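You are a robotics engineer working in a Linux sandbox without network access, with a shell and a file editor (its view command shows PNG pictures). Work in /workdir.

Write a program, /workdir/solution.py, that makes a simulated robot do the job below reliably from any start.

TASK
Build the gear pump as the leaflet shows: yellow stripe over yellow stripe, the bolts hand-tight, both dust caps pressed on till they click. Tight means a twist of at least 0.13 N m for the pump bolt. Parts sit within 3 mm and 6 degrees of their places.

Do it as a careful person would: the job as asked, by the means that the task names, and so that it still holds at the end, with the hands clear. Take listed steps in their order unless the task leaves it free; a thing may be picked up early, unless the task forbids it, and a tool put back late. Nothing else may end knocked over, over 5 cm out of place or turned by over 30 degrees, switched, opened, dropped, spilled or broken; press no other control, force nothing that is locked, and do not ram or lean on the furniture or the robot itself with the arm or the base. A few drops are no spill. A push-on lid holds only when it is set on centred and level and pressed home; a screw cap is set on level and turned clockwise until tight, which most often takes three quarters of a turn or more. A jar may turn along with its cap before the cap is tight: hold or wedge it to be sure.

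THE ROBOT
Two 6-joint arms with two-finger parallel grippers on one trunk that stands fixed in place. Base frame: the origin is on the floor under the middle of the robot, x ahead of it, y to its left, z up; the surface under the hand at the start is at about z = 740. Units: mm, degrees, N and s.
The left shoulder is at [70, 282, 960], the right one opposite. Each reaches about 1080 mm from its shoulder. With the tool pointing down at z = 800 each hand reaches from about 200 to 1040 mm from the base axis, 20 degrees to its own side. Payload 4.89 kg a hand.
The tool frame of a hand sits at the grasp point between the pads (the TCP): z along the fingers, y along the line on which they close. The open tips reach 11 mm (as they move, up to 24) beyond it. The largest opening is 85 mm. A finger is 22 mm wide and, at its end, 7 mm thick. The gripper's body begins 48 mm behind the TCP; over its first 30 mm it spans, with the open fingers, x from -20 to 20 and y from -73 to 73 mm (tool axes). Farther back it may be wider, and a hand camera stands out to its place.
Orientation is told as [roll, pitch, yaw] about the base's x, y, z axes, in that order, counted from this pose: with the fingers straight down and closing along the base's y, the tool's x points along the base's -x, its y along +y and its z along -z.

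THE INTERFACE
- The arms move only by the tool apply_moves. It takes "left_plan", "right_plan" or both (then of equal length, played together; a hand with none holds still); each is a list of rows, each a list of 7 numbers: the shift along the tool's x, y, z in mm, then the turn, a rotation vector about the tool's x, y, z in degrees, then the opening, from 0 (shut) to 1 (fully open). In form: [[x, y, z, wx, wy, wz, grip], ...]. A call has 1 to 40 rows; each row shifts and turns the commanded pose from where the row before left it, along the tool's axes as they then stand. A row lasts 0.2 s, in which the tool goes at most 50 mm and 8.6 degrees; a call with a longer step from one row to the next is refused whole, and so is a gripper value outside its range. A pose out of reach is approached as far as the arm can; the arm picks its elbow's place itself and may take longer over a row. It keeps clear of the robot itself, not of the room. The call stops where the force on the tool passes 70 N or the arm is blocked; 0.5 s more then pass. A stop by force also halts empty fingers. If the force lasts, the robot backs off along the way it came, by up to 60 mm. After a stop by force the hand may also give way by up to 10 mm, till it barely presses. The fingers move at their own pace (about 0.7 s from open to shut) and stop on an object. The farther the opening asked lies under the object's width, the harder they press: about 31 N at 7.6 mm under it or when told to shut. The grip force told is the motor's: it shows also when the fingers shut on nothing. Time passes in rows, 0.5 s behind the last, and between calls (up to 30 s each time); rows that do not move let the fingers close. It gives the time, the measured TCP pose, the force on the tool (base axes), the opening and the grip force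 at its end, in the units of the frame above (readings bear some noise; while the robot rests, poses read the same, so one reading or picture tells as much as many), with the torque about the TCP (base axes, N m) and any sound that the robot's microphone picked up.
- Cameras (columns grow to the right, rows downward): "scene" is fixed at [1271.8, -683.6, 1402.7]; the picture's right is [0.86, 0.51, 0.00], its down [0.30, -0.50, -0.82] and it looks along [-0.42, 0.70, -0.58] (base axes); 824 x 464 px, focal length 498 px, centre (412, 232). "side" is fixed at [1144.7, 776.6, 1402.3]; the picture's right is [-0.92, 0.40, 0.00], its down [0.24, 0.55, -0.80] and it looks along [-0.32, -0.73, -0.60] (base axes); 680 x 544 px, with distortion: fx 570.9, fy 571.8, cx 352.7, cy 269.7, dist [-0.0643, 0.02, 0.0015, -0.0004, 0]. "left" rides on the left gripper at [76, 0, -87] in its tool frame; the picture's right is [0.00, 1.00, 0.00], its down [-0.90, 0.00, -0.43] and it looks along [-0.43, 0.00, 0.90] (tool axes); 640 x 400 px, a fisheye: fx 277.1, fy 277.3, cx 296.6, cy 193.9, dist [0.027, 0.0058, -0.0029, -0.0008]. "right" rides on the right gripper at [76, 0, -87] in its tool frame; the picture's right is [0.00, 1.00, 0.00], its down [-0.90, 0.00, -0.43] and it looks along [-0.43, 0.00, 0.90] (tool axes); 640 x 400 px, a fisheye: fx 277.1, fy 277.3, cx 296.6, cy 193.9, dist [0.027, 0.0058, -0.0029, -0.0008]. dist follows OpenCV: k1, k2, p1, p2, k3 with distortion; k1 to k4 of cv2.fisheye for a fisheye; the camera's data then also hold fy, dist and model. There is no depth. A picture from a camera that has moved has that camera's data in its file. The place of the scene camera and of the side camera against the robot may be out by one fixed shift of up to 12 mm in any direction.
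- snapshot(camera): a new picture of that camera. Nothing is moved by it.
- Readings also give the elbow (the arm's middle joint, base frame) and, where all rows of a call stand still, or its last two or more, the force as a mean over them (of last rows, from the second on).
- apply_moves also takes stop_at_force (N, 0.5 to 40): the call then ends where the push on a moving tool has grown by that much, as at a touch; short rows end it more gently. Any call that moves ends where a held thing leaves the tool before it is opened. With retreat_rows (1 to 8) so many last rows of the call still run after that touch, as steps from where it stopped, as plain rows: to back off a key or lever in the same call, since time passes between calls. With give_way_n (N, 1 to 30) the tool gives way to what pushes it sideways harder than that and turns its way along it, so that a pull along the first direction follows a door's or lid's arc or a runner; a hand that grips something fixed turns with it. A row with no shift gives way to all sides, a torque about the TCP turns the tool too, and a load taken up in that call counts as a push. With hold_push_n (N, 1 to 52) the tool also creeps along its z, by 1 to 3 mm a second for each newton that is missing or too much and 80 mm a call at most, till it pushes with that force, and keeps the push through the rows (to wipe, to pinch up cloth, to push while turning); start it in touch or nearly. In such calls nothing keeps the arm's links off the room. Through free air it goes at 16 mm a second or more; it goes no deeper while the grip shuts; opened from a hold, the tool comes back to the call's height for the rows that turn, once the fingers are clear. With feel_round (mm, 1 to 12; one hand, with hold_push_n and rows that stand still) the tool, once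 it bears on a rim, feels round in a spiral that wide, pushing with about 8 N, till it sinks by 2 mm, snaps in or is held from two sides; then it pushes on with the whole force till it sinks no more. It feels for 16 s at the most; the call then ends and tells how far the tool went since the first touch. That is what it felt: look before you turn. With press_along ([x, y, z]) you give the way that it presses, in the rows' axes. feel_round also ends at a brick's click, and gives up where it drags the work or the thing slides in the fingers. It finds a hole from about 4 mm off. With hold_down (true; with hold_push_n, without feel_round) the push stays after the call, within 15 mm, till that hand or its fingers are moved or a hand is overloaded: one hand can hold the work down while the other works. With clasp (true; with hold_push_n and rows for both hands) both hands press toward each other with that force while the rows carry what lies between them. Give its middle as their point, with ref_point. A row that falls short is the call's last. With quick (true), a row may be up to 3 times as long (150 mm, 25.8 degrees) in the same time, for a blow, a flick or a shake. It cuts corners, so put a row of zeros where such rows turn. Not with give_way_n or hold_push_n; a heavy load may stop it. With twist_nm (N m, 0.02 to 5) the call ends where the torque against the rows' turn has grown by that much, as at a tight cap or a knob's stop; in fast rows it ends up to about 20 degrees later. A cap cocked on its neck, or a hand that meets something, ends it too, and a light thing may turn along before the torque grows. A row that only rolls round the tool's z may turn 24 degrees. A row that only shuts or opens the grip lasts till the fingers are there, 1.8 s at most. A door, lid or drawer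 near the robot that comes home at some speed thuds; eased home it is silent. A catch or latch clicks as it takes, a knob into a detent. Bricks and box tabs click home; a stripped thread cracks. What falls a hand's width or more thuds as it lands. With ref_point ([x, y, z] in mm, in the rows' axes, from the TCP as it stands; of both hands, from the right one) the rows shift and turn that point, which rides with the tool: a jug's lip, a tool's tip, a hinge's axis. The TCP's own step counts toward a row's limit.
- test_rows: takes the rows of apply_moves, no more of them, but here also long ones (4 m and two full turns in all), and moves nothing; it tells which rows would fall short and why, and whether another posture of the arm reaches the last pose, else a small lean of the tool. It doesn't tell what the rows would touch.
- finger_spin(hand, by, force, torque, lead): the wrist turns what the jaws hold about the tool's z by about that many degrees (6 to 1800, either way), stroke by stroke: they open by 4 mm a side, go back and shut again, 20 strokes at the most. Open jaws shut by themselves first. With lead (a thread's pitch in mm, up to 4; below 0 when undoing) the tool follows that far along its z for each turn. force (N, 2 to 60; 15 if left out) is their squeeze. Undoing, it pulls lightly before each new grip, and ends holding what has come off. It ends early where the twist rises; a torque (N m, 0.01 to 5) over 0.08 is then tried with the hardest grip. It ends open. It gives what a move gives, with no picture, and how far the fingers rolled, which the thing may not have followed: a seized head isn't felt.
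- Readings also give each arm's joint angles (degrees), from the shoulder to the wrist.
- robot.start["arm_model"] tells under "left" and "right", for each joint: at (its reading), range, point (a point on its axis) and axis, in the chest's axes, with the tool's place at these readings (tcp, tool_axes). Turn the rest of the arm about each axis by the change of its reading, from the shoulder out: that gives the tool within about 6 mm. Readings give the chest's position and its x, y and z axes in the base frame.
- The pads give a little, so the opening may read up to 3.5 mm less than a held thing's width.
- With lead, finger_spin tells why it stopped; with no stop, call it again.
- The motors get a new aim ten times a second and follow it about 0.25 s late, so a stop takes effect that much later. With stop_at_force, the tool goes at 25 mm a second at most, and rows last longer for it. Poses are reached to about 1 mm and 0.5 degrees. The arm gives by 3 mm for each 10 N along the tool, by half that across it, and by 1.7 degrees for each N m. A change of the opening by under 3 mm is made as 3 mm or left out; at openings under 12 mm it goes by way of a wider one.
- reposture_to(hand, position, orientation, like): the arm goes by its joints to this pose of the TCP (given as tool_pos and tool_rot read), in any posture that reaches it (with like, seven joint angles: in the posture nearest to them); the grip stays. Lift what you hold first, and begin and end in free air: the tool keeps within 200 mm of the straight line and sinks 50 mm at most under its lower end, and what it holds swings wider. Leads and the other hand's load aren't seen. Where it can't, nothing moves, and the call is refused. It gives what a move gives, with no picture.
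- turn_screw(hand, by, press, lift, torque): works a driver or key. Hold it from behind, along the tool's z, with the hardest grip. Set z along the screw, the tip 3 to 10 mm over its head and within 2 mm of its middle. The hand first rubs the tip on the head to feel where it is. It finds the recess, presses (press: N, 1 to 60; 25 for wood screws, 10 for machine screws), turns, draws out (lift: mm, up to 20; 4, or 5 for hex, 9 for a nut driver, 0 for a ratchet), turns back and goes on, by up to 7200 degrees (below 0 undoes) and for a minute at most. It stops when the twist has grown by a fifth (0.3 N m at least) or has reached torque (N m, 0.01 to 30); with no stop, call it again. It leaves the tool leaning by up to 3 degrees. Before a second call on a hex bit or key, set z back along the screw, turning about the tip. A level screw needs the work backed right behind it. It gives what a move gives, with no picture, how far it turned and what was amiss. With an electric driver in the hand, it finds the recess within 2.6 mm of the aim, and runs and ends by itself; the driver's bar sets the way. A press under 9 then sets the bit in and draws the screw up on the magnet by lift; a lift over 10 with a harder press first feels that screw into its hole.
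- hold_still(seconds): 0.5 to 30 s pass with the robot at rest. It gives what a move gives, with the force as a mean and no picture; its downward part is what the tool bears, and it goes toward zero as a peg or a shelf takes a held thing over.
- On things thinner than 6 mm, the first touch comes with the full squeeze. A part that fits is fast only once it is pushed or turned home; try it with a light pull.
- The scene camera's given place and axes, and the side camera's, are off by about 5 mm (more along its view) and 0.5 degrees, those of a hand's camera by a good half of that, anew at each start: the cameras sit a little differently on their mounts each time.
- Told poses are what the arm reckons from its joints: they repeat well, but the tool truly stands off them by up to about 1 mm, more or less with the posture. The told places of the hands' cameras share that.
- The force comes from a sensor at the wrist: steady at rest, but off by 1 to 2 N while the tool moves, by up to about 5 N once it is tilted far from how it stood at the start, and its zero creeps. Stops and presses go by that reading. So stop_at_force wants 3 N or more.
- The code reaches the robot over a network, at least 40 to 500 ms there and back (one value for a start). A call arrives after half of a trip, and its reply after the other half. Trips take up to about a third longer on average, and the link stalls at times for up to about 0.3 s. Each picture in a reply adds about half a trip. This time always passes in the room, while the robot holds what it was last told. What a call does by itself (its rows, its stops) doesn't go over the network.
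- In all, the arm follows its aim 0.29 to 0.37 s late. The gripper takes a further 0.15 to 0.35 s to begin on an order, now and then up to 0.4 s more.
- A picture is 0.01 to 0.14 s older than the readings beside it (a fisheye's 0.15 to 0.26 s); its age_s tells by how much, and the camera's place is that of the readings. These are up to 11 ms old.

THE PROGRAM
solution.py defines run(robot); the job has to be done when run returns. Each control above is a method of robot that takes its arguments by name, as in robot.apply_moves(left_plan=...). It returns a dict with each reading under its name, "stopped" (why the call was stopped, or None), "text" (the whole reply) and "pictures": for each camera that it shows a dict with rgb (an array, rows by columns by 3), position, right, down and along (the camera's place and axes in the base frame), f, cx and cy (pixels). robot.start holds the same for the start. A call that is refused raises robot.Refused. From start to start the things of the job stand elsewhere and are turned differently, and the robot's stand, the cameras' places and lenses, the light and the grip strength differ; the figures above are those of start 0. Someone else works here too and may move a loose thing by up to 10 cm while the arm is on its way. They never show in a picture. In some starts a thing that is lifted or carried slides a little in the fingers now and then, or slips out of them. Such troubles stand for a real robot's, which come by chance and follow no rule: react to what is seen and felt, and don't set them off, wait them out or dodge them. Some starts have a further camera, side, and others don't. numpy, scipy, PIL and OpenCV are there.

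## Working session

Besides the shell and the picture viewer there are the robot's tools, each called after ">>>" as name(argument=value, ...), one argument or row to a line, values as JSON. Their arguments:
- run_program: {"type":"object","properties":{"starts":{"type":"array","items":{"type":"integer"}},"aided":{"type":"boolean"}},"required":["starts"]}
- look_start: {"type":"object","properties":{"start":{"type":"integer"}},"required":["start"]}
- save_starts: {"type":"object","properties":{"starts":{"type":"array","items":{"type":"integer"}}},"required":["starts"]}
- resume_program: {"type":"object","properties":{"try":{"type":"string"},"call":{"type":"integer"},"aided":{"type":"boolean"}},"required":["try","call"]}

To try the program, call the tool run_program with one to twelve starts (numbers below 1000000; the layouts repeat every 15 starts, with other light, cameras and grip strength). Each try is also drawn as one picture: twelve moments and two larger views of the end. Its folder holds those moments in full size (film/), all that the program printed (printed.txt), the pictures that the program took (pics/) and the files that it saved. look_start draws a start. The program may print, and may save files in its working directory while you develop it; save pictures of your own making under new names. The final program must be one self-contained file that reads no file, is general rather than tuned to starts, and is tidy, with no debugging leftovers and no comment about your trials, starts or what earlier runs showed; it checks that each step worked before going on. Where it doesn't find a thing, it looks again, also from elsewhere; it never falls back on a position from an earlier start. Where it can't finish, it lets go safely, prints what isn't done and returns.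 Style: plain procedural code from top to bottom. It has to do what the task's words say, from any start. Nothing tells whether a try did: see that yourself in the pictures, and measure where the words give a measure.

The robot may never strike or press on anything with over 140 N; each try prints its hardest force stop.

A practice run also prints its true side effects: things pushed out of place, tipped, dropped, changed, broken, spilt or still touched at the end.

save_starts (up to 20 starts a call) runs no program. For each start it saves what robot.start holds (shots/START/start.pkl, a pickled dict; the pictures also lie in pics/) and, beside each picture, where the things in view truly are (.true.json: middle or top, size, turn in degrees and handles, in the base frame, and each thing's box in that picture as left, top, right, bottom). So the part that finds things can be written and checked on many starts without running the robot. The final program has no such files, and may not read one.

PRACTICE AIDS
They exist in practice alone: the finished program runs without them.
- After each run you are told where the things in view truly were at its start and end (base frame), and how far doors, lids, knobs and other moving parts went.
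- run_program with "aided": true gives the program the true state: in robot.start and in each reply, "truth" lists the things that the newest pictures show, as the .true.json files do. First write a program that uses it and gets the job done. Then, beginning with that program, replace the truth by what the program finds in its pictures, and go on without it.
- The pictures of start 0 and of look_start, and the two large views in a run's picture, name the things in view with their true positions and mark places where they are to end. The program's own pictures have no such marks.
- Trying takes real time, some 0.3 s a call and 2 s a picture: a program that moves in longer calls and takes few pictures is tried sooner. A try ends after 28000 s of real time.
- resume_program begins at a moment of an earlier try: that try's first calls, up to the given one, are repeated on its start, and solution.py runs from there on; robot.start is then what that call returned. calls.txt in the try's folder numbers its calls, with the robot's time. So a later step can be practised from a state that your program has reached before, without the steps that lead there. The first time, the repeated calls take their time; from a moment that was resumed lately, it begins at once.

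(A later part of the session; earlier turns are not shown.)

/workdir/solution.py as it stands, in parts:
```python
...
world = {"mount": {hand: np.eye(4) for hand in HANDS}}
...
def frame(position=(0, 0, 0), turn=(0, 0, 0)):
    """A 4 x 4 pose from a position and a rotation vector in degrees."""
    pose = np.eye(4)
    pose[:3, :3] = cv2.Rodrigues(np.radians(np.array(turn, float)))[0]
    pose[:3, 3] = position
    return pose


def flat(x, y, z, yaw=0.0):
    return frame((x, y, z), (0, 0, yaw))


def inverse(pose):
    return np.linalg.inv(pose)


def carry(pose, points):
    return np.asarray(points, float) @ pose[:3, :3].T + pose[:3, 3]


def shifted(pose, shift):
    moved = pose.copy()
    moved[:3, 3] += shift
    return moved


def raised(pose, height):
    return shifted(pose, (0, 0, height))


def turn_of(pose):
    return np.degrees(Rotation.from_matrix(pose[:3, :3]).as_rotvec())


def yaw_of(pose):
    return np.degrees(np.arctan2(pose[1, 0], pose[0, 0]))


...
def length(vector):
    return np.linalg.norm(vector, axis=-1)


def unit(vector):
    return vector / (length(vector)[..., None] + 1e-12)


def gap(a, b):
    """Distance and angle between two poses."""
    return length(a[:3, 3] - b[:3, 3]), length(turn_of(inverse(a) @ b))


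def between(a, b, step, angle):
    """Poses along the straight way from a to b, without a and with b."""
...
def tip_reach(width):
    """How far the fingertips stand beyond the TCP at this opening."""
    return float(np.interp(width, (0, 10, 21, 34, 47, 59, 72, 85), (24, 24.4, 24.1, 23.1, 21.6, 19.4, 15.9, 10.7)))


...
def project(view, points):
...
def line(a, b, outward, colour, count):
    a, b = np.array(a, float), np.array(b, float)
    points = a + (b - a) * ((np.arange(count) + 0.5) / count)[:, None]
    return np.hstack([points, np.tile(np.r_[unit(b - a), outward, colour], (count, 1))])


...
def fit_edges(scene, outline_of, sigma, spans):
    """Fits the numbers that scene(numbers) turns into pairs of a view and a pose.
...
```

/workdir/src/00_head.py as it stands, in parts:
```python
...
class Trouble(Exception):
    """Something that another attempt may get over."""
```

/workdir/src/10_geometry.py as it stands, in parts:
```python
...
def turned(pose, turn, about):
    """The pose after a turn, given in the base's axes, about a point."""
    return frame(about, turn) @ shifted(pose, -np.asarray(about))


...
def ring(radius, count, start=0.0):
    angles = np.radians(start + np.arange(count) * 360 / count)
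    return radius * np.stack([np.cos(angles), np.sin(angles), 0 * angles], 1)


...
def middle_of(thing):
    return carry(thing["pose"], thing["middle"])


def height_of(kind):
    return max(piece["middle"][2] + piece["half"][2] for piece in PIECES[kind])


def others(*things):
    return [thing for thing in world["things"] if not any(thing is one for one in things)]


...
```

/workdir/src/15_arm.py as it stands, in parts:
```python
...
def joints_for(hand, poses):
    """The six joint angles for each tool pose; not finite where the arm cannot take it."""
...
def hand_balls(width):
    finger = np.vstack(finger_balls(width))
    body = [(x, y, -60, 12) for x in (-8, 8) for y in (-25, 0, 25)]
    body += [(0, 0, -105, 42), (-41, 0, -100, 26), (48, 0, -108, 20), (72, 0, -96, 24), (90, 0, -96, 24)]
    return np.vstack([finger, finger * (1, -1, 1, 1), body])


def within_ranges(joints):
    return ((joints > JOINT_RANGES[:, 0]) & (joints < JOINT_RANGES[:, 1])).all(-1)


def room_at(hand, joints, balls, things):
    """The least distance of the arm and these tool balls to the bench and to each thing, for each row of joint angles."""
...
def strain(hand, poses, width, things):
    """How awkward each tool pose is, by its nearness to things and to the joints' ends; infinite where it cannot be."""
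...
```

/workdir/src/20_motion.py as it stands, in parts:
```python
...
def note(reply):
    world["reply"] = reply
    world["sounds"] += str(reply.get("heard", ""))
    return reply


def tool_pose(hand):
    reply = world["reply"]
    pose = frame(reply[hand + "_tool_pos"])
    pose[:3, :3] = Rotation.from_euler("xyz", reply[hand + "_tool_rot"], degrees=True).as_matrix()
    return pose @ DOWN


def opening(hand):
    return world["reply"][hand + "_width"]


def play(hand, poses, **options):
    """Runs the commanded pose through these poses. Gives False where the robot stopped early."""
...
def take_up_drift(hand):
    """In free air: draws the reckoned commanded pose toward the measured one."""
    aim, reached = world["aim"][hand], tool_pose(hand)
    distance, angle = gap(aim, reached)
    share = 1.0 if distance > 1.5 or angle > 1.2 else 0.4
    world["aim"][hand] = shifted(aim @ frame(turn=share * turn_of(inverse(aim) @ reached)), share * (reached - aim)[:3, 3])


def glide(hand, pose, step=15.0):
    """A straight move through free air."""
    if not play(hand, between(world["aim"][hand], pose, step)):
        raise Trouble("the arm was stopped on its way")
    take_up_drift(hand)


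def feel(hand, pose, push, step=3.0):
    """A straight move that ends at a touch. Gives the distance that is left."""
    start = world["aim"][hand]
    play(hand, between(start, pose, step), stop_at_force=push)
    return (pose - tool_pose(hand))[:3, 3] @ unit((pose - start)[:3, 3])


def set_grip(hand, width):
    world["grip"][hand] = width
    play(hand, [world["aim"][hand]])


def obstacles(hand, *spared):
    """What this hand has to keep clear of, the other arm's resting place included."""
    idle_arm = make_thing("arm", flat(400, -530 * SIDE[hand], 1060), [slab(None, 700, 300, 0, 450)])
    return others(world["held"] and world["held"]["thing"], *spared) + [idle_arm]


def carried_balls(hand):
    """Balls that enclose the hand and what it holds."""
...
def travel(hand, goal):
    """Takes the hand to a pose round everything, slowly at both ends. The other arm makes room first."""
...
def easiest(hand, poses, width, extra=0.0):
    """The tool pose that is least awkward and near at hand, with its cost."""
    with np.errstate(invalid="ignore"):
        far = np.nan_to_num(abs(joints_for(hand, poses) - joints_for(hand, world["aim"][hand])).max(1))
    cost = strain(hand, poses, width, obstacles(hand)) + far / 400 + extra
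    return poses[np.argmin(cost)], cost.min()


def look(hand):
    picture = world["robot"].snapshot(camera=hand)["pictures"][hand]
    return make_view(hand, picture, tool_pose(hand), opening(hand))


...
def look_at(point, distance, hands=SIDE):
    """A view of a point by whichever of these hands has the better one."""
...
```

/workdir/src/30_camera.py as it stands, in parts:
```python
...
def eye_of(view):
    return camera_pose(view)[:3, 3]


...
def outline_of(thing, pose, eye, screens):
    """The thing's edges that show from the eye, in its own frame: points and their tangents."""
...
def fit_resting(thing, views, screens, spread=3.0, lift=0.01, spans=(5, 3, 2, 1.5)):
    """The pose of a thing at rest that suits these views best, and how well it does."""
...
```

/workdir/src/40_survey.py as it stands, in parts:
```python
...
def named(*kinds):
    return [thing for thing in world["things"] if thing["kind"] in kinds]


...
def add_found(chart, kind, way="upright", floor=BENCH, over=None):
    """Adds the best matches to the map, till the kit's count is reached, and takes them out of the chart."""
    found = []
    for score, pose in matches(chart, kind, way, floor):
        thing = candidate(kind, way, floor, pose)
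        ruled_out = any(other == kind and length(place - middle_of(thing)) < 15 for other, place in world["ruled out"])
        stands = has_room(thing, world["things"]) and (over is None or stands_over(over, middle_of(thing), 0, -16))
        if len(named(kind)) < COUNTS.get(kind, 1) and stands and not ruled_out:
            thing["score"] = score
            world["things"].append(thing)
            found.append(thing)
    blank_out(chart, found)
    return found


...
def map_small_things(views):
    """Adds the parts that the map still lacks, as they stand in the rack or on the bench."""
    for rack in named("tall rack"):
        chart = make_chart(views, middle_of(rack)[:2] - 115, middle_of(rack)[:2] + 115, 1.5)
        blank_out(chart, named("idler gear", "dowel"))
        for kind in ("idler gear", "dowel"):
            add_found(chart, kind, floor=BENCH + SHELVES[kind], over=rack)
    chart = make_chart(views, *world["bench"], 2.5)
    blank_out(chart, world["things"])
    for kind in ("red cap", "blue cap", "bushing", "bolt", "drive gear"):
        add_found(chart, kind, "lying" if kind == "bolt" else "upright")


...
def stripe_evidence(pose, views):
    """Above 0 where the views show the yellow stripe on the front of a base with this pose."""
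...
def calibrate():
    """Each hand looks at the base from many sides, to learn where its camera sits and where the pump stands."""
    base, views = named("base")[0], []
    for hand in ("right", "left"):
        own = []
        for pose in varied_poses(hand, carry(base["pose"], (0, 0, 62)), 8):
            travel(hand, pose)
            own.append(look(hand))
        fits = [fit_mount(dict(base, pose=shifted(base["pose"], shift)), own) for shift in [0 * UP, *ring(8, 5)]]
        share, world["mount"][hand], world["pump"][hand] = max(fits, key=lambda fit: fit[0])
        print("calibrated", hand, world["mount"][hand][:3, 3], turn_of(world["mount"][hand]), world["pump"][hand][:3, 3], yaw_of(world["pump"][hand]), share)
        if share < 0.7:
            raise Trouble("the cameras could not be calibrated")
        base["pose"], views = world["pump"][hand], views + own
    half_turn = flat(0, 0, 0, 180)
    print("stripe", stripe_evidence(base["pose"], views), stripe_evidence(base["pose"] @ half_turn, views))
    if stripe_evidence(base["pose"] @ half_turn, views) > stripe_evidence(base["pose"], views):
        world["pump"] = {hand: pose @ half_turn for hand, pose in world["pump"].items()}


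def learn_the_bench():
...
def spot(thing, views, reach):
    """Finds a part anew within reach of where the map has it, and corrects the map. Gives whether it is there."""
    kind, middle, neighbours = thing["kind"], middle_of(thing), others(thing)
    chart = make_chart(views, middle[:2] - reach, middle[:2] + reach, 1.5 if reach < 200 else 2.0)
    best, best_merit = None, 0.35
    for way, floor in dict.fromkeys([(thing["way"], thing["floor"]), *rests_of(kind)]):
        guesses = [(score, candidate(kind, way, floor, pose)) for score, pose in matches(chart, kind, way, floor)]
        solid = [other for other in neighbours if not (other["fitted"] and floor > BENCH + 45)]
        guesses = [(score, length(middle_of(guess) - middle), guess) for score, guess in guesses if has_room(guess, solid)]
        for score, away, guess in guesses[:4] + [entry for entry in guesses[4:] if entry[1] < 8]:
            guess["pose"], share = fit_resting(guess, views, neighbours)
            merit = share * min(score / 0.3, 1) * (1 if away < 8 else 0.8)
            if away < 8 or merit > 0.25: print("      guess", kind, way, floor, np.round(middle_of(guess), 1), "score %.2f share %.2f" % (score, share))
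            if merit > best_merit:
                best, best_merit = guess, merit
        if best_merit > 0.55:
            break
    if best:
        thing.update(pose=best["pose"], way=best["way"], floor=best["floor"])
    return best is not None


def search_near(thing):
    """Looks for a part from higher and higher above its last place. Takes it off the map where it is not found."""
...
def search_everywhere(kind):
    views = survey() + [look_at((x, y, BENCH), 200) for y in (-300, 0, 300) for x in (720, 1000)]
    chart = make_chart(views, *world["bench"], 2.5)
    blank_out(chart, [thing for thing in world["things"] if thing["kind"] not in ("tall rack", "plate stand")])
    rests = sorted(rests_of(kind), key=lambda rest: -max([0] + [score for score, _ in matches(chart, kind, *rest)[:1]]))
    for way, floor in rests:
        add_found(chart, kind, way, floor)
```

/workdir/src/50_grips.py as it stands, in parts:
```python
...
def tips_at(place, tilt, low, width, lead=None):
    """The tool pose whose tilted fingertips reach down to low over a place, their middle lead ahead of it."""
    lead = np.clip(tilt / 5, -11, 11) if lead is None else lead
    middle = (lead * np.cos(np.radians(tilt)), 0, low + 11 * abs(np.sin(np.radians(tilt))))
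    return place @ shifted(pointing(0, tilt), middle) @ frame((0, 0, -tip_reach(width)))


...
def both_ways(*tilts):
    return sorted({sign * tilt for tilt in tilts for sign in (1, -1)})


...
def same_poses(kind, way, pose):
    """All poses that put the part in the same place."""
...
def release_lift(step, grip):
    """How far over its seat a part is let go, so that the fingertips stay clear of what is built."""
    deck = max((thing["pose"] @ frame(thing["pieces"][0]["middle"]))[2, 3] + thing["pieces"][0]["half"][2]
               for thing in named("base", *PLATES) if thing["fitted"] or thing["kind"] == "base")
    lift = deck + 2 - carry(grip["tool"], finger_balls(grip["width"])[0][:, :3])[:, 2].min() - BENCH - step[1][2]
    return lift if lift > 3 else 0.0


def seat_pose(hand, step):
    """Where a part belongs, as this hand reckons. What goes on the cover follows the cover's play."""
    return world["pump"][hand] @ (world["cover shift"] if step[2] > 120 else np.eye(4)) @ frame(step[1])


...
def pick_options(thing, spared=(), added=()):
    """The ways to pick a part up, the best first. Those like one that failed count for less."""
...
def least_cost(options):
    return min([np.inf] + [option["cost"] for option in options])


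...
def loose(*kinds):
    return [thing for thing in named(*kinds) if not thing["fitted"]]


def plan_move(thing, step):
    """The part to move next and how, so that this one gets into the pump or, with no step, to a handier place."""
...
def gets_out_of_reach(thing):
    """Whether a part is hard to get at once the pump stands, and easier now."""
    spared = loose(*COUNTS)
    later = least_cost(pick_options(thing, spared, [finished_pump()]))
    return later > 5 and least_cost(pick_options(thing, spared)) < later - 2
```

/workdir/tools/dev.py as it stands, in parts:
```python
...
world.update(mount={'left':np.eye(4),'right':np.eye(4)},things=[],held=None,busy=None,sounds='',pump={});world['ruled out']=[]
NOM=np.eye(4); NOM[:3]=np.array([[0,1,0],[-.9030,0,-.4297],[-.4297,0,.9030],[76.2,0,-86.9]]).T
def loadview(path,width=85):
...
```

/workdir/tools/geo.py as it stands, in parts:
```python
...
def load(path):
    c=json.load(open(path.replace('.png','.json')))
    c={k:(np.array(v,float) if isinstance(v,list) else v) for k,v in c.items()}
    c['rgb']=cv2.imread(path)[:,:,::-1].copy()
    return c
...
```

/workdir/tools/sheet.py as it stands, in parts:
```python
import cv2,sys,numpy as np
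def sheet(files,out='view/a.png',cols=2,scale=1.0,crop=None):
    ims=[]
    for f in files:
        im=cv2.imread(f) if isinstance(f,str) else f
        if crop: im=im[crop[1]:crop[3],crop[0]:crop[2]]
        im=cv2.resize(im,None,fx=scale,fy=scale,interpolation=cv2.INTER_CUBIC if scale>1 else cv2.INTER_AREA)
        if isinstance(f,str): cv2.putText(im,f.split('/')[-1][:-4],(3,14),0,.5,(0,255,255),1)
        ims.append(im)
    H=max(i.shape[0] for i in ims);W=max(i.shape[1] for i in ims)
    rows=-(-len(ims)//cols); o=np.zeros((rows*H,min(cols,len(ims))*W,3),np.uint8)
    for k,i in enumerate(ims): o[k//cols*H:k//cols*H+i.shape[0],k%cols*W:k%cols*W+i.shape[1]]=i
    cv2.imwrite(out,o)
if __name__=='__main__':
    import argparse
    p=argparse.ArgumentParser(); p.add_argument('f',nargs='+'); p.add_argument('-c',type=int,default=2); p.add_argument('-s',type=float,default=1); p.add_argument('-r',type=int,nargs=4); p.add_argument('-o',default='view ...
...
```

View /workdir/start0/pics/000_scene.png

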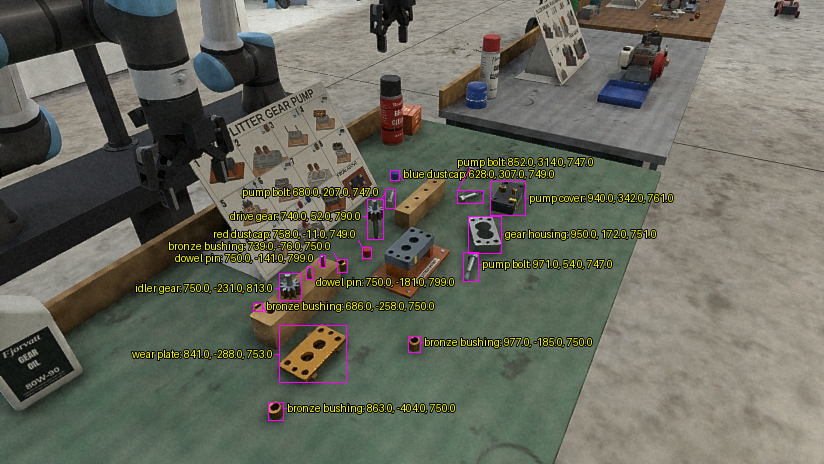

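```bash
cd /workdir; cp solution.py old/last_experiment.py
cat > src/60_handling.py <<'EOF'


# ---------------------------------------------------------------- taking and leaving

def pose_like(thing, wanted):
    """Of the poses that put a part where it is, the one most like the wanted one."""
    if thing["way"] == "upright" and thing["kind"] not in PLATES:
        return shifted(wanted, (thing["pose"] - wanted)[:3, 3])
    poses = same_poses(thing["kind"], thing["way"], thing["pose"])
    return poses[np.argmin(gap(poses, wanted)[1])]


def draw_back(hand, rise=0.0):
    """Lifts the hand straight by rise, and takes it on to where it has room."""
    start, balls, things = raised(world["aim"][hand], rise), carried_balls(hand), obstacles(hand)
    ways = unit(np.vstack([UP, UP - start[:3, 2], -start[:3, 2], UP + ring(1, 8), 0.12 * UP + ring(1, 12)]))
    reaches = np.arange(0, 61, 4.0)
    poses = np.array([shifted(start, reach * way) for way in ways for reach in reaches])
    joints = joints_for(hand, poses)
    able, joints = within_ranges(joints).reshape(len(ways), -1), np.nan_to_num(joints)
    room = room_at(hand, joints, balls, things).reshape(-1, *able.shape)
    able &= (room >= np.minimum(room[..., :1] - 0.4, 3)).all(0)
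    able[:, 0] = True
    shut_room = room_at(hand, joints, balls if world["held"] else hand_balls(0), things).min(0).reshape(able.shape)
    merit = np.minimum(np.minimum(room.min(0), shut_room), 18) - 0.03 * reaches + 2 * ways[:, 2:]
    goal = poses[np.argmax(np.where(np.cumprod(able, 1), merit, -np.inf))]
    if not play(hand, between(world["aim"][hand], start, 4) + between(start, goal, 5), stop_at_force=16):
        raise Trouble("the hand is caught")
    take_up_drift(hand)


def holds(hand, width):
    return -3.5 < opening(hand) - width < 2.5 and opening(hand) > world["grip"][hand] + 1.5


def close_in(thing, plan):
    """Brings the open fingers round a part, looking twice. Gives False where it has moved too far for the plan."""
    hand, grip = plan["hand"], plan["grip"]
    world["grip"][hand] = grip["open"]
    travel(hand, plan["from"] @ grip["tool"] @ frame((0, 0, -STAND_OFF)))
    for back, nearer in ((STAND_OFF, 22), (22, 0)):
        views = [look(hand)]
        found = spot(thing, views, 45) or spot(thing, views, 140)
        pose = pose_like(thing, plan["from"])
        tool, (distance, angle) = pose @ grip["tool"], gap(pose, plan["from"])
        log("   close in", back, found, middle_of(thing), "moved %.1f %.1f" % (distance, angle), true_near(thing))  # DEV
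        if not found or distance > 6 or angle > 12 or np.isinf(strain(hand, tool[None], grip["open"], obstacles(hand, thing))):
            if back < STAND_OFF:
                draw_back(hand)
            if not found:
                search_near(thing)
            return False
        way = between(world["aim"][hand], tool @ frame((0, 0, 4 - back)), 4, 2) + between(tool @ frame((0, 0, 4 - back)), tool @ frame((0, 0, -nearer)), 4)
        if not play(hand, way, stop_at_force=6):
            log("   stopped at", (inverse(tool) @ tool_pose(hand))[:3, 3])  # DEV
            if gap(tool_pose(hand), tool)[0] > 3:
                raise Trouble("something is in the fingers' way")
            play(hand, [raised(world["aim"][hand], 1)])
    return True


def pick(thing, plan):
    """Takes a part up and notes how it sits in the fingers. Gives False where the plan has to be made anew."""
    hand, grip = plan["hand"], plan["grip"]
    if not close_in(thing, plan):
        return False
    set_grip(hand, grip["width"] - 4 if "cap" in thing["kind"] else 0)
    log("   gripped", opening(hand), force_on(hand))  # DEV
    if not holds(hand, grip["width"]):
        set_grip(hand, grip["open"])
        raise Trouble("the fingers missed the " + thing["kind"])
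    pose, share = fit_resting(thing, [look(hand)], others(thing), 0.7, spans=(3, 2, 1.5))
    log("   fit gripped", (inverse(tool_pose(hand)) @ (pose - thing["pose"]))[:3, 3], "share %.2f" % share)  # DEV
    if share > 0.5:
        thing["pose"] = pose
    place = pose_like(thing, plan["from"])
    slip = inverse(tool_pose(hand)) @ place @ grip["tool"]
    log("   slip", slip[:3, 3], turn_of(slip))  # DEV
    seat = frame(slip[:3, 3] * (1, 0, 1), turn_of(slip) * (0, 1, 0)) @ inverse(grip["tool"])
    rise = 65 + BENCH - thing["floor"] if thing["floor"] > BENCH + 20 else 3
    world["held"] = {"thing": thing, "pose": seat, "grip": grip, "from": place, "mouth": place[2, 3] + rise}
    draw_back(hand, rise)
    return True


def check_hold(hand):
    """Makes sure that the part is still held, and follows it where it has slid in the fingers."""
    held, view = world["held"], look(hand)
    if not holds(hand, held["grip"]["width"]):
        raise Trouble("the " + held["thing"]["kind"] + " has left the fingers")
    tool, pinch = tool_pose(hand), (0, 0, tip_reach(held["grip"]["width"]) - 8)
    down = -tool[2, :3] * (1, 0, 1)

    def seat_for(numbers):
        return shifted(turned(held["pose"], (0, numbers[3], 0), pinch), numbers[0] * down + (numbers[1], numbers[4], numbers[2]))

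    def fit_for(spread, spans):
        return fit_edges(held["thing"], lambda numbers: [(view, tool @ seat_for(numbers))], spread, spans)

    numbers, share = fit_for((0.5, 0.15, 0.15, 0.4, 0.3), (2.5, 2, 1.5))
    wide, wide_share = fit_for((4, 2, 2, 4, 0.3), (10, 7, 5, 3, 2, 1.5))
    log("   in hand", numbers, "%.2f" % share, "wide", wide, "%.2f" % wide_share, "width", opening(hand))  # DEV
    keep_view(view, held["thing"], tool @ seat_for(numbers), "held")  # DEV
    if wide_share > max(share + 0.1, 0.5):
        numbers, share = wide, wide_share
    if share > 0.5:
        held["pose"] = seat_for(numbers * (1, 1, 1, 1, 0))


def let_go(hand, pose, width):
    thing, world["held"] = world["held"]["thing"], None
    thing["pose"] = pose
    set_grip(hand, width)
    draw_back(hand)


def set_down(hand, pose, rise=0.0):
    """Sets the held part down in this pose; rise is the depth of the hole that it goes into."""
    held = world["held"]
    travel(hand, raised(pose, rise + 12) @ inverse(held["pose"]))
    if not work_in(hand, pose, 8 if rise < 10 else 4, 4):
        raise Trouble("the " + held["thing"]["kind"] + " could not be set down")
    let_go(hand, pose, held["grip"]["open"])


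# ---------------------------------------------------------------- fitting

def force_on(hand):
    return np.array(world["reply"][hand + "_wrist_force"])


def circle(hand, radius, about):
    """One round under a light push, with a slight twist about a point."""
    centre = raised(world["aim"][hand], -2.2)
    rounds = zip(ring(radius, 10), ring(0.4 * radius, 5).tolist() * 2)
    poses = [shifted(turned(centre, twist[1] * UP, about), shift) for shift, twist in rounds]
    play(hand, [centre, *poses, poses[0], centre, raised(centre, 2.2)])


def work_in(hand, goal, slack, beyond):
    """Lowers the held part to a pose under a light push, and feels for the way wherever it catches."""
    held, tries, level, hanging = world["held"], 0, np.inf, force_on(hand)
    kind, tool = held["thing"]["kind"], raised(goal, -beyond) @ inverse(held["pose"])
    while tries < 5:
        glide(hand, shifted(tool, (world["aim"][hand] - tool)[2, 3] * UP), 1.5)
        left = feel(hand, tool, 5, 1.0 if kind in PLATES else 1.6) - beyond
        log("   felt left %.1f" % left, "force", force_on(hand) - hanging, "moment", np.array(world["reply"][hand + "_moment"]), "off", (tool_pose(hand) - tool)[:2, 3], world["reply"]["stopped"])  # DEV
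        if not holds(hand, held["grip"]["width"]):
            raise Trouble("the " + kind + " has left the fingers")
        if left < slack:
            return True
        tries, level = 0 if left < level - 2 else tries + 1, min(level, left)
        about = carry(tool @ held["pose"], (0, 0, 0))
        if kind == "drive gear" and abs(left - 22) < 5:
            glide(hand, raised(world["aim"][hand], 3))
            tool = turned(tool, (9, -18, 27, -36, 13, 9)[tries] * UP, about)
        elif kind not in PLATES and tries in (0, 2):
            play(hand, [world["aim"][hand]] * 2, hold_push_n=9, feel_round=3 + tries, press_along=(-world["aim"][hand][2, :3]).tolist())
            log("   feel_round", (tool_pose(hand) - tool)[:3, 3], {k: v for k, v in world["reply"].items() if not k.startswith(("left", "right", "chest", "text", "pictures", "truth"))})  # DEV
            if (tool_pose(hand) - tool)[2, 3] - beyond < left - 2:
                tool = shifted(tool, (tool_pose(hand) - tool)[:3, 3] * (1, 1, 0))
                if (tool_pose(hand) - tool)[2, 3] - beyond < slack:
                    return True
            else:
                glide(hand, raised(world["aim"][hand], 4))
        else:
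            circle(hand, 0.8 + 0.45 * tries, about)
            side = (force_on(hand) - hanging) * (1, 1, 0)
            log("   circle", (tool_pose(hand) - tool)[:3, 3], force_on(hand) - hanging)  # DEV
            tool = shifted(tool, np.clip(side / 6, -0.6, 0.6))
    return False


def insert(step, plan):
    """Puts the held part into its place in the pump and lets go."""
    hand, held, rise = plan["hand"], world["held"], step[2] - step[1][2]
    seat, lift = plan["to"], release_lift(step, plan["grip"])
    travel(hand, raised(seat, rise + 13) @ inverse(held["pose"]))
    held["mouth"] = seat[2, 3] + rise + 8
    for _ in range(3):
        check_hold(hand)
        glide(hand, raised(seat, rise + 5) @ inverse(held["pose"]), 4)
        if work_in(hand, raised(seat, lift), 2.5 if lift else 3.5, 0 if lift else 3):
            held["thing"].update(fitted=True, way="upright")
            return let_go(hand, seat, plan["grip"]["release"])
        feel(hand, raised(seat, rise + 13) @ inverse(held["pose"]), 16)
    raise Trouble("the " + step[0] + " does not go in")


def over_part(step, width, low, tilts, yaws, leads=0.0):
    """Takes the handier hand, with this opening, over a fitted part. Gives it, and its pose with the tips at low."""
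    choices = []
    for hand in SIDE:
        places = [(seat_pose(hand, step) @ flat(0, 0, 0, yaw), tilt) for yaw in yaws for tilt in both_ways(*tilts)]
        poses = np.array([tips_at(place, tilt, low + 12, width, leads * np.sign(tilt)) for place, tilt in places])
        extra = np.array([abs(tilt) / 6 for _, tilt in places])
        if step[0] == "bolt":
            extra += np.nan_to_num(joints_for(hand, poses)[:, 5] / 60) ** 2
        pose, cost = easiest(hand, poses, width, extra)
        choices.append((cost + 0.5 * (hand != world["busy"]), hand, pose))
    cost, hand, pose = min(choices)
    if np.isinf(cost):
        raise Trouble("the " + step[0] + " is out of reach")
    world["grip"][hand] = width
    travel(hand, pose)
    return hand, raised(pose, -12)


def touch_top(step):
    """Feels how far over its due height a fitted part's top stands, and rubs it down where it is caught."""
    kind = step[0]
    top = PIECES[kind][0]["half"][2] * 2 if kind in PLATES else height_of(kind)
    width, yaws = (48, (0, 180)) if kind in PLATES else (15 * (kind == "bushing"), range(0, 360, 15))
    hand, tool = over_part(step, width, top, (0, 3, 6, 9, 14), yaws, 8.0)
    for radius in (1.0, 1.8, 2.5, 0):
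        over = feel(hand, raised(tool, -10), 5, 1.6) - 10
        log("   touch", hand, "over %.1f" % over)  # DEV
        if over < 2.2 or not radius:
            return hand, tool, over
        circle(hand, radius, tool[:3, 3])


def follow_cover(thing):
    """Measures how the cover sits within its play. Gives whether its stripe lies over the base's."""
    hand, seat = world["busy"], seat_pose(world["busy"], STEPS[10])
    view = look_at(carry(seat, (0, 0, 28)), 75, [hand])
    pose, share = fit_resting(dict(thing, pose=seat), [view], others(thing), 1.0, 0.3, (4, 3, 2, 1.5))
    keep_view(view, thing, pose, "cover")  # DEV
    shift = inverse(seat) @ pose
    log("   cover", shift[:3, 3], turn_of(shift), "share %.2f" % share)  # DEV
    if share > 0.5:
        world["cover shift"] = flat(*shift[:2, 3], 0, yaw_of(shift))


def tighten(step):
    """Turns a bolt that stands in its hole till the twist rises."""
    hand, tool = over_part(step, 28, height_of("bolt") - 6, (0, 2, 4, 6), range(0, 360, 15))
    if feel(hand, tool, 6, 2) > 2:
        raise Trouble("the fingers do not get round the bolt")
    for _ in range(3):
        reply = note(world["robot"].finger_spin(hand=hand, by=1800, torque=0.25, lead=1.5))
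        world["aim"][hand], world["grip"][hand] = tool_pose(hand), opening(hand)
        log("   spin", (tool_pose(hand) - tool)[:3, 3], opening(hand), {k: v for k, v in reply.items() if not k.startswith(("left", "right", "chest", "text", "pictures", "truth"))})  # DEV
        if reply["stopped"]:
            break
    draw_back(hand, 10)
    return "twist" in str(reply["stopped"])


def press_home(hand, tool):
    """Presses on a cap, harder and harder, till it snaps."""
    for push in (25, 38, 52):
        if "snap" not in world["sounds"]:
            if push < 40:
                feel(hand, raised(tool, -25), push, 1.5)
            else:
                play(hand, [world["aim"][hand]] * 10, hold_push_n=push, press_along=(-world["aim"][hand][2, :3]).tolist())
            log("   pressed", push, (tool_pose(hand) - tool)[2, 3], force_on(hand), world["sounds"])  # DEV
    return "snap" in world["sounds"]
EOF
cat > src/70_run.py <<'EOF'


# ---------------------------------------------------------------- the job

def recover():
    """Brings the working hand back to a known state, empty and in free air. A held part is put back."""
    hand, held = world["busy"], world["held"]
    if hand is None:
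        return
    world["aim"][hand] = tool_pose(hand)
    if held and holds(hand, held["grip"]["width"]):
        draw_back(hand, max(held["mouth"] - (tool_pose(hand) @ held["pose"])[2, 3], 0))
        return set_down(hand, held["from"], 60 + BENCH - held["from"][2, 3] if held["thing"]["floor"] > BENCH + 20 else 0)
    world["held"] = None
    if held:
        under = (tool_pose(hand) @ held["pose"] - held["from"])[:3, 3] * (1, 1, 0)
        held["thing"]["pose"] = shifted(held["from"], under)
    draw_back(hand)
    if held:
        search_near(held["thing"])


def attempt(action, *arguments):
    """Gives the action's result, or False after a trouble, from which it recovers."""
    try:
        return action(*arguments)
    except (Trouble, world["robot"].Refused) as trouble:
        print("Trying again:", trouble)
        log_trouble()  # DEV
    for _ in range(3):
        try:
            recover()
            return False
        except (Trouble, world["robot"].Refused) as trouble:
            print("Trying again:", trouble)
            log_trouble()  # DEV
    raise Trouble("the hand could not be freed")


def move_part(thing, step):
    """One move toward getting this part into the pump or, with no step, to a handier place. Gives whether it is there."""
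    moved, plan = plan_move(thing, step)
    log("  plan", moved["kind"], middle_of(moved), plan["hand"], "tilt %.0f" % np.degrees(np.arccos(-(plan["from"] @ plan["grip"]["tool"])[2, 2])), "cost %.1f" % plan["cost"], plan["way"], plan["to"][:3, 3])  # DEV
    try:
        if not pick(moved, plan):
            return False
        if plan["way"]:
            set_down(plan["hand"], plan["to"])
            moved.update(way=plan["way"], floor=BENCH)
            return moved is thing and not step
        insert(step, plan)
        return True
    except Trouble:
        moved.setdefault("failed", []).append(plan["from"] @ plan["grip"]["tool"])
        raise


def place_part(step):
    if not loose(step[0]):
        search_everywhere(step[0])
    if not loose(step[0]):
        raise Trouble("no " + step[0] + " is to be seen")
    thing = min(loose(step[0]), key=lambda thing: least_cost(pick_options(thing)))
    return move_part(thing, step) and thing


def finish_part(step, thing):
    """Checks a placed part by touch, and tightens or presses it. One that is not there is searched for."""
    kind = step[0]
    hand, tool, over = touch_top(step)
    sunk = BOLT_TRAVEL if kind == "bolt" else 0
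    pressed = "cap" in kind and abs(over) < 4 and press_home(hand, tool)
    draw_back(hand, 4)
    if over < -sunk - 3:
        thing.update(fitted=False, floor=BENCH)
        search_near(thing)
        return False
    if "cap" in kind:
        return pressed
    if over > 2.2:
        raise Trouble("the " + kind + " stands too high")
    if kind == "bolt":
        tight = tighten(step)
        hand, tool, over = touch_top(step)
        draw_back(hand, 4)
        thing["pose"] = raised(seat_pose(hand, step), over)
        if not tight or over > 1.5 - sunk:
            return False
    if kind in ("cover", "bolt"):
        follow_cover(named("cover")[0])
    return True


def do_step(step):
    world["sounds"], thing = "", None
    for _ in range(14):
        if not (thing and thing["fitted"]):
            thing = attempt(place_part, step)
        if thing and attempt(finish_part, step, thing):
            return
    raise Trouble("too many attempts")


def build():
    if not resumed():  # DEV
        learn_the_bench()  # DEV
        log_map()  # DEV
        for thing in loose(*COUNTS):  # DEV
            if thing["floor"] == BENCH and gets_out_of_reach(thing):  # DEV
                any(attempt(move_part, thing, None) for _ in range(4))  # DEV
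    while world["steps"]:
        checkpoint()  # DEV
        do_step(world["steps"][0])
        world["steps"].pop(0)


def run(robot):
    robot = watch(robot)  # DEV
    world.update({"robot": robot, "reply": robot.start, "sounds": "", "busy": None, "held": None, "things": [], "pump": {},
                  "ruled out": [], "cover shift": np.eye(4), "steps": list(STEPS), "mount": {hand: np.eye(4) for hand in SIDE}})
    world.update(aim={hand: tool_pose(hand) for hand in SIDE}, grip={hand: 85.0 for hand in SIDE})
    try:
        build()
    except (Trouble, robot.Refused) as trouble:
        print("Stopped:", trouble)
        log_trouble()  # DEV
    if world["busy"]:
        attempt(park, world["busy"])
    print("Not done: " + ", ".join(step[0] for step in world["steps"]) if world["steps"] else "The pump is built.")
    summary()  # DEV
EOF
cat > tools/devhooks.py <<'EOF'


# ---- development hooks
import os, sys, json, pickle, time, traceback
np.set_printoptions(precision=2, suppress=True, linewidth=200)
DEV = {"calls": 0, "last_move": 0, "log": None, "truth": [], "n": 0, "troubles": [], "pics": 0}
NAMES = {'bronze bushing': 'bushing', 'dowel pin': 'dowel', 'gear housing': 'housing', 'pump cover': 'cover', 'blue dust cap': 'blue cap', 'red dust cap': 'red cap', 'pump bolt': 'bolt'}


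def log(*a):
    if DEV["log"] is None:
        DEV["log"] = open("log.txt", "a")
    print("%4d %6.0f" % (DEV["calls"], world["reply"].get("t", 0)), *a, file=DEV["log"], flush=True)


class Watch:
    def __init__(self, robot):
        self.robot, self.start, self.Refused = robot, robot.start, robot.Refused

    def __getattr__(self, name):
        def call(**k):
            DEV["calls"] += 1
            r = getattr(self.robot, name)(**k)
            if name == "apply_moves":
                DEV["last_move"] = DEV["calls"]
            if name == "snapshot":
                DEV["pics"] += 1
            if r.get("truth"):
                DEV["truth"] = r["truth"]
            if r.get("heard") or (r.get("stopped") and not k.get("stop_at_force")) or (r.get("stopped") and "push" not in r["stopped"] and "force" not in r["stopped"]):
                log("   !!", name, "stopped:", r.get("stopped"), "heard:", r.get("heard"))
            odd = {key: v for key, v in r.items() if "reach" in key or "short" in key}
            if odd:
                log("   !!", odd)
            return r
        return call


def watch(robot):
    return Watch(robot)


def true_near(thing):
    T = DEV["truth"]
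    T = T.get("things", []) if isinstance(T, dict) else T
    T = [t for t in T if isinstance(t, dict) and NAMES.get(t.get("name"), t.get("name")) == thing["kind"] and "centre" in t]
    return "true " + str(min((np.array(t["centre"]) for t in T), key=lambda c: length(c - middle_of(thing)))) if T else ""


def log_trouble():
    tb = traceback.extract_tb(sys.exc_info()[2])
    text = str(sys.exc_info()[1]) + " @ " + ">".join(f.name for f in tb[1:])
    DEV["troubles"].append((len(STEPS) - len(world["steps"]), text))
    log("  TROUBLE", text)


def log_map():
    for t in world["things"]:
        log("  map", t["kind"], middle_of(t), "%.0f" % yaw_of(t["pose"]), "%.2f" % t.get("score", 0))


def keep_view(view, thing, pose, name):
    points = outline_of(thing, pose, eye_of(view), [])[0]
    if not len(points):
        return
    uv = project(view, carry(pose, points))
    c, h = (uv.min(0) + uv.max(0)) / 2, (uv.max(0) - uv.min(0)).max() / 2 + 12
    s = 200 / h
    M = np.array([[s, 0, -(c[0] - h) * s], [0, s, -(c[1] - h) * s]])
    im = cv2.warpAffine(np.ascontiguousarray(np.clip(view["rgb"] * (105, 125, 110), 0, 255).astype(np.uint8)[:, :, ::-1]), M, (400, 400), flags=cv2.INTER_CUBIC)
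    for q in uv @ M[:, :2].T + M[:, 2]:
        cv2.circle(im, (int(round(q[0])), int(round(q[1]))), 1, (255, 0, 255), -1)
    cv2.imwrite("v%04d_%s_%s.jpg" % (DEV["calls"], name, thing["kind"].replace(" ", "")), im)


def state():
    return {k: v for k, v in world.items() if k not in ("robot", "reply")}


def checkpoint():
    n = len(STEPS) - len(world["steps"])
    if DEV["last_move"] != DEV["calls"]:
        play(world["busy"] or "left", [world["aim"][world["busy"] or "left"]])
    pickle.dump((state(), DEV["calls"]), open("w%02d.pkl" % n, "wb"))
    log("STEP", n, world["steps"][0][0], "cpu %.0f" % time.process_time())
    if n == DEV.get("stop"):
        raise Trouble("dev stop")


def resumed():
    if os.path.exists("/workdir/dev.json"):
        DEV.update(json.load(open("/workdir/dev.json")))
    if world["reply"].get("t", 0) < 1:
        return False
    saved, DEV["calls"] = pickle.load(open(DEV["resume"], "rb"))
    DEV["last_move"] = DEV["calls"]
    world.update(saved)
    return True


def summary():
    log("END", len(world["steps"]), "left; pics", DEV["pics"], "cpu %.0f" % time.process_time())


_look = look


def look(hand):
    view = _look(hand)
    DEV["n"] += 1
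    pickle.dump({"hand": hand, "tool": tool_pose(hand), "width": opening(hand), "state": state()}, open("s%04d.pkl" % DEV["calls"], "wb"))
    return view
EOF
cat > build.py <<'EOF'
"""python build.py [final]: concatenates src into solution.py"""
import glob, sys
text = "".join(open(f).read() for f in sorted(glob.glob("/workdir/src/[0-9]*.py")))
if "final" in sys.argv:
    text = "".join(line for line in text.splitlines(True) if not line.rstrip().endswith("# DEV"))
else:
    text += open("/workdir/tools/devhooks.py").read()
compile(text, "solution.py", "exec")
open("/workdir/solution.py", "w").write(text)
print(len(text.splitlines()), "lines")
EOF
python - <<'EOF'
import re
p='/workdir/src/40_survey.py'; s=open(p).read()
s=s.replace('''            thing["score"] = score
''','''            thing["score"] = score  # DEV
''')
s=s.replace('''        print("calibrated", hand, world["mount"][hand][:3, 3], turn_of(world["mount"][hand]), world["pump"][hand][:3, 3], yaw_of(world["pump"][hand]), share)
''','''        log("calibrated", hand, world["mount"][hand][:3, 3], turn_of(world["mount"][hand]), world["pump"][hand][:3, 3], yaw_of(world["pump"][hand]), share)  # DEV
''')
s=s.replace('''    print("stripe", stripe_evidence(base["pose"], views), stripe_evidence(base["pose"] @ half_turn, views))
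''','''    log("stripe", stripe_evidence(base["pose"], views), stripe_evidence(base["pose"] @ half_turn, views))  # DEV
''')
s=s.replace('''            if away < 8 or merit > 0.25: print("      guess", kind, way, floor, np.round(middle_of(guess), 1), "score %.2f share %.2f" % (score, share))
''','''            if away < 8 or merit > 0.25: log("      guess", kind, way, floor, np.round(middle_of(guess), 1), "score %.2f share %.2f" % (score, share))  # DEV
''')
s=s.replace('''        thing.update(pose=best["pose"], way=best["way"], floor=best["floor"])
''','''        thing.update(pose=best["pose"], way=best["way"], floor=best["floor"])
    keep_view(views[0], thing, thing["pose"], "spot" if best else "lost")  # DEV
''')
s=s.replace('''        add_found(chart, kind, "lying" if kind == "bolt" else "upright")
''','''        for thing in add_found(chart, kind, "lying" if kind == "bolt" else "upright"):
            thing["pose"] = fit_resting(thing, views, others(thing), 2, spans=(3, 2, 1.5))[0]
''')
open(p,'w').write(s)
p='/workdir/src/20_motion.py'; s=open(p).read()
s=s.replace('''def look(hand):
''','''def look(hand):
    note(world["robot"].hold_still(seconds=0.5))
''')
open(p,'w').write(s)
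p='/workdir/tools/dev.py'; s=open(p).read()
s=s.replace("NOM=np.eye(4)","def log(*a): print(*a)\ndef keep_view(*a): pass\nNOM=np.eye(4)")
open(p,'w').write(s)
EOF
echo '{}' > dev.json; python build.py; tail -5 runs/015_start13/calls.txt; ls runs/015_start13 runs/015_start13/pics | head -30
```

```text
1757 lines
576 959.1 s finger_spin
577 966.9 s finger_spin
578 974.7 s finger_spin
579 988.2 s finger_spin
580 988.5 s snapshot
runs/015_start13:
calls.txt
film
film.png
pics
printed.txt
solution.py

runs/015_start13/pics:
580_left.json
580_left.png
583_left.json
583_left.png
585_left.json
585_left.png
587_left.json
587_left.png
588_scene.json
588_scene.png
609_scene.json
609_scene.png
615_scene.json
615_scene.png
616_left.json
616_left.png
620_left.json
620_left.png
621_scene.json
621_scene.png
635_left.json
```

>>> run_program(
  starts=[13,0,4],
  aided=true,
)

```text
start 13: the program ran to its end; ended at 488 s after 238 calls; force stops 0; side effects: none; picture: runs/016_start13/film.png
truly, at the start (base frame, mm): bronze bushing middle [774.0, 321.0, 750.0], turned -161.0 degrees; bronze bushing middle [810.0, 244.0, 750.0], turned -59.0 degrees; bronze bushing middle [753.0, 212.0, 750.0], turned 160.0 degrees; bronze bushing middle [706.0, 128.0, 750.0], turned -166.0 degrees; dowel pin middle [950.0, 281.0, 799.0], turned -90.0 degrees; dowel pin middle [950.0, 241.0, 799.0], turned -90.0 degrees; drive gear middle [626.0, 166.0, 790.0], turned 102.0 degrees; idler gear middle [950.0, 331.0, 813.0], turned -90.0 degrees; wear plate middle [864.0, 398.0, 753.0], turned -93.0 degrees; gear housing middle [663.0, 5.0, 751.0], turned 95.0 degrees; pump cover middle [1025.0, -333.0, 761.0], turned -94.0 degrees; blue dust cap middle [735.0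, 1.0, 749.0], turned 97.0 degrees; red dust cap middle [759.0, -364.0, 749.0], turned -133.0 degrees; pump bolt middle [822.0, -127.0, 747.0], turned -55.0 degrees; pump bolt middle [829.0, -50.0, 747.0], turned -97.0 degrees; pump bolt middle [864.0, -381.0, 747.0], turned -77.0 degrees
truly, at the end (base frame, mm): bronze bushing middle [840.0, 85.0, 800.0], turned -127.0 degrees; bronze bushing middle [810.0, 244.0, 750.0], turned -59.0 degrees; bronze bushing middle [753.0, 212.0, 750.0], turned 160.0 degrees; bronze bushing middle [840.0, 115.0, 800.0], turned 174.0 degrees; dowel pin middle [950.0, 281.0, 799.0], turned -90.0 degrees; dowel pin middle [950.0, 241.0, 799.0], turned -90.0 degrees; drive gear middle [626.0, 166.0, 790.0], turned 102.0 degrees; idler gear middle [950.0, 331.0, 813.0], turned -90.0 degrees; wear plate middle [864.0, 398.0, 753.0], turned -93.0 degrees; gear housing middle [663.0, 5.0, 751.0], turned 95.0 degrees; pump cover middle [1025.0, -333.0, 761.0], turned -94.0 degrees; blue dust cap middle [735.0, 1.0, 749.0], turned 97.0 degrees; red dust cap middle [759.0, -364.0, 749.0], turned -133.0 degrees; pump bolt middle [822.0, -127.0, 747.0], turned -55.0 degrees; pump bolt middle [829.0, -50.0, 747.0], turned -97.0 degrees; pump bolt middle [864.0, -381.0, 747.0], turned -77.0 degrees
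Trying again: the fingers missed the dowel
Stopped: too many attempts
Not done: dowel, dowel, wear plate, idler gear, drive gear, housing, bushing, bushing, cover, bolt, bolt, bolt, bolt, red cap, blue cap

start 0: the program ran to its end; ended at 848 s after 373 calls; force stops 0; side effects: none; picture: runs/016_start0/film.png
truly, at the start (base frame, mm): bronze bushing middle [739.0, -76.0, 750.0], turned -115.0 degrees; bronze bushing middle [863.0, -404.0, 750.0], turned 4.0 degrees; bronze bushing middle [977.0, -185.0, 750.0], turned 53.0 degrees; bronze bushing middle [686.0, -258.0, 750.0], turned 57.0 degrees; dowel pin middle [750.0, -181.0, 799.0], turned 90.0 degrees; dowel pin middle [750.0, -141.0, 799.0], turned 90.0 degrees; drive gear middle [740.0, 52.0, 790.0], turned 132.0 degrees; idler gear middle [750.0, -231.0, 813.0], turned 90.0 degrees; wear plate middle [841.0, -288.0, 753.0], turned 89.0 degrees; gear housing middle [950.0, 172.0, 751.0], turned 123.0 degrees; pump cover middle [940.0, 342.0, 761.0], turned 95.0 degrees; blue dust cap middle [628.0, 307.0, 749.0], turned -109.0 degrees; red dust cap middle [758.0, -11.0, 749.0], turned -148.0 degrees; pump bolt middle [680.0, 207.0, 747.0], turned -177.0 degrees; pump bolt middle [852.0, 314.0, 747.0], turned -1.0 degrees; pump bolt middle [971.0, 54.0, 747.0], turned -9.0 degrees
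truly, at the end (base frame, mm): bronze bushing middle [860.0, -15.0, 800.0], turned -129.0 degrees; bronze bushing middle [860.0, 15.0, 800.0], turned 5.0 degrees; bronze bushing middle [981.0, -142.0, 750.0], turned 64.0 degrees; bronze bushing middle [826.0, -113.0, 750.0], turned 144.0 degrees; dowel pin middle [860.0, 45.0, 815.0], turned -114.0 degrees; dowel pin middle [860.0, -47.0, 815.0], turned -88.0 degrees; drive gear middle [860.0, -16.0, 804.0], turned 163.0 degrees; idler gear middle [860.0, 15.0, 823.0], turned 68.0 degrees; wear plate middle [860.0, 0.0, 806.0], turned 90.0 degrees; gear housing middle [860.0, -1.0, 821.0], turned 90.0 degrees; pump cover middle [940.0, 342.0, 761.0], turned 95.0 degrees; blue dust cap middle [628.0, 307.0, 749.0], turned -109.0 degrees; red dust cap middle [758.0, -11.0, 749.0], turned -148.0 degrees; pump bolt middle [680.0, 207.0, 747.0], turned -177.0 degrees; pump bolt middle [852.0, 314.0, 747.0], turned -1.0 degrees; pump bolt middle [971.0, 54.0, 747.0], turned -9.0 degrees
Trying again: the arm was stopped on its way
Trying again: the arm was stopped on its way
Stopped: too many attempts
Not done: bushing, bushing, cover, bolt, bolt, bolt, bolt, red cap, blue cap

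start 4: the program ran to its end; ended at 1621 s after 579 calls; force stops 0; side effects: none; picture: runs/016_start4/film.png
truly, at the start (base frame, mm): bronze bushing middle [907.0, 105.0, 750.0], turned -91.0 degrees; bronze bushing middle [1033.0, 229.0, 750.0], turned 85.0 degrees; bronze bushing middle [940.0, 360.0, 750.0], turned 32.0 degrees; bronze bushing middle [780.0, 269.0, 750.0], turned -116.0 degrees; dowel pin middle [950.0, 181.0, 799.0], turned -90.0 degrees; dowel pin middle [950.0, 141.0, 799.0], turned -90.0 degrees; drive gear middle [818.0, 156.0, 790.0], turned 70.0 degrees; idler gear middle [950.0, 231.0, 813.0], turned -90.0 degrees; wear plate middle [865.0, 295.0, 753.0], turned -85.0 degrees; gear housing middle [739.0, -197.0, 751.0], turned -31.0 degrees; pump cover middle [1062.0, -323.0, 761.0], turned -90.0 degrees; blue dust cap middle [775.0, -290.0, 749.0], turned -84.0 degrees; red dust cap middle [751.0, -46.0, 749.0], turned 179.0 degrees; pump bolt middle [838.0, -154.0, 747.0], turned 24.0 degrees; pump bolt middle [988.0, 32.0, 747.0], turned 12.0 degrees; pump bolt middle [792.0, -388.0, 747.0], turned -98.0 degrees
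truly, at the end (base frame, mm): bronze bushing middle [840.0, 15.0, 842.0], turned 156.0 degrees; bronze bushing middle [840.0, -15.0, 842.0], turned -13.0 degrees; bronze bushing middle [840.0, -16.0, 800.0], turned 14.0 degrees; bronze bushing middle [840.0, 15.0, 800.0], turned -81.0 degrees; dowel pin middle [840.0, -46.0, 815.0], turned -101.0 degrees; dowel pin middle [840.0, 46.0, 815.0], turned -101.0 degrees; drive gear middle [840.0, 15.0, 804.0], turned 87.0 degrees; idler gear middle [840.0, -16.0, 823.0], turned -108.0 degrees; wear plate middle [841.0, 0.0, 806.0], turned -90.0 degrees; gear housing middle [841.0, -1.0, 821.0], turned -90.0 degrees; pump cover middle [841.0, 0.0, 854.0], turned -90.0 degrees; blue dust cap middle [856.0, 0.0, 870.0], turned -92.0 degrees; red dust cap middle [826.0, 1.0, 870.0], turned 171.0 degrees; pump bolt middle [821.0, 42.0, 834.0], turned 119.0 degrees; pump bolt middle [859.0, 42.0, 834.0], turned 54.0 degrees; pump bolt middle [859.0, -42.0, 834.0], turned -85.0 degrees
The pump is built.
```

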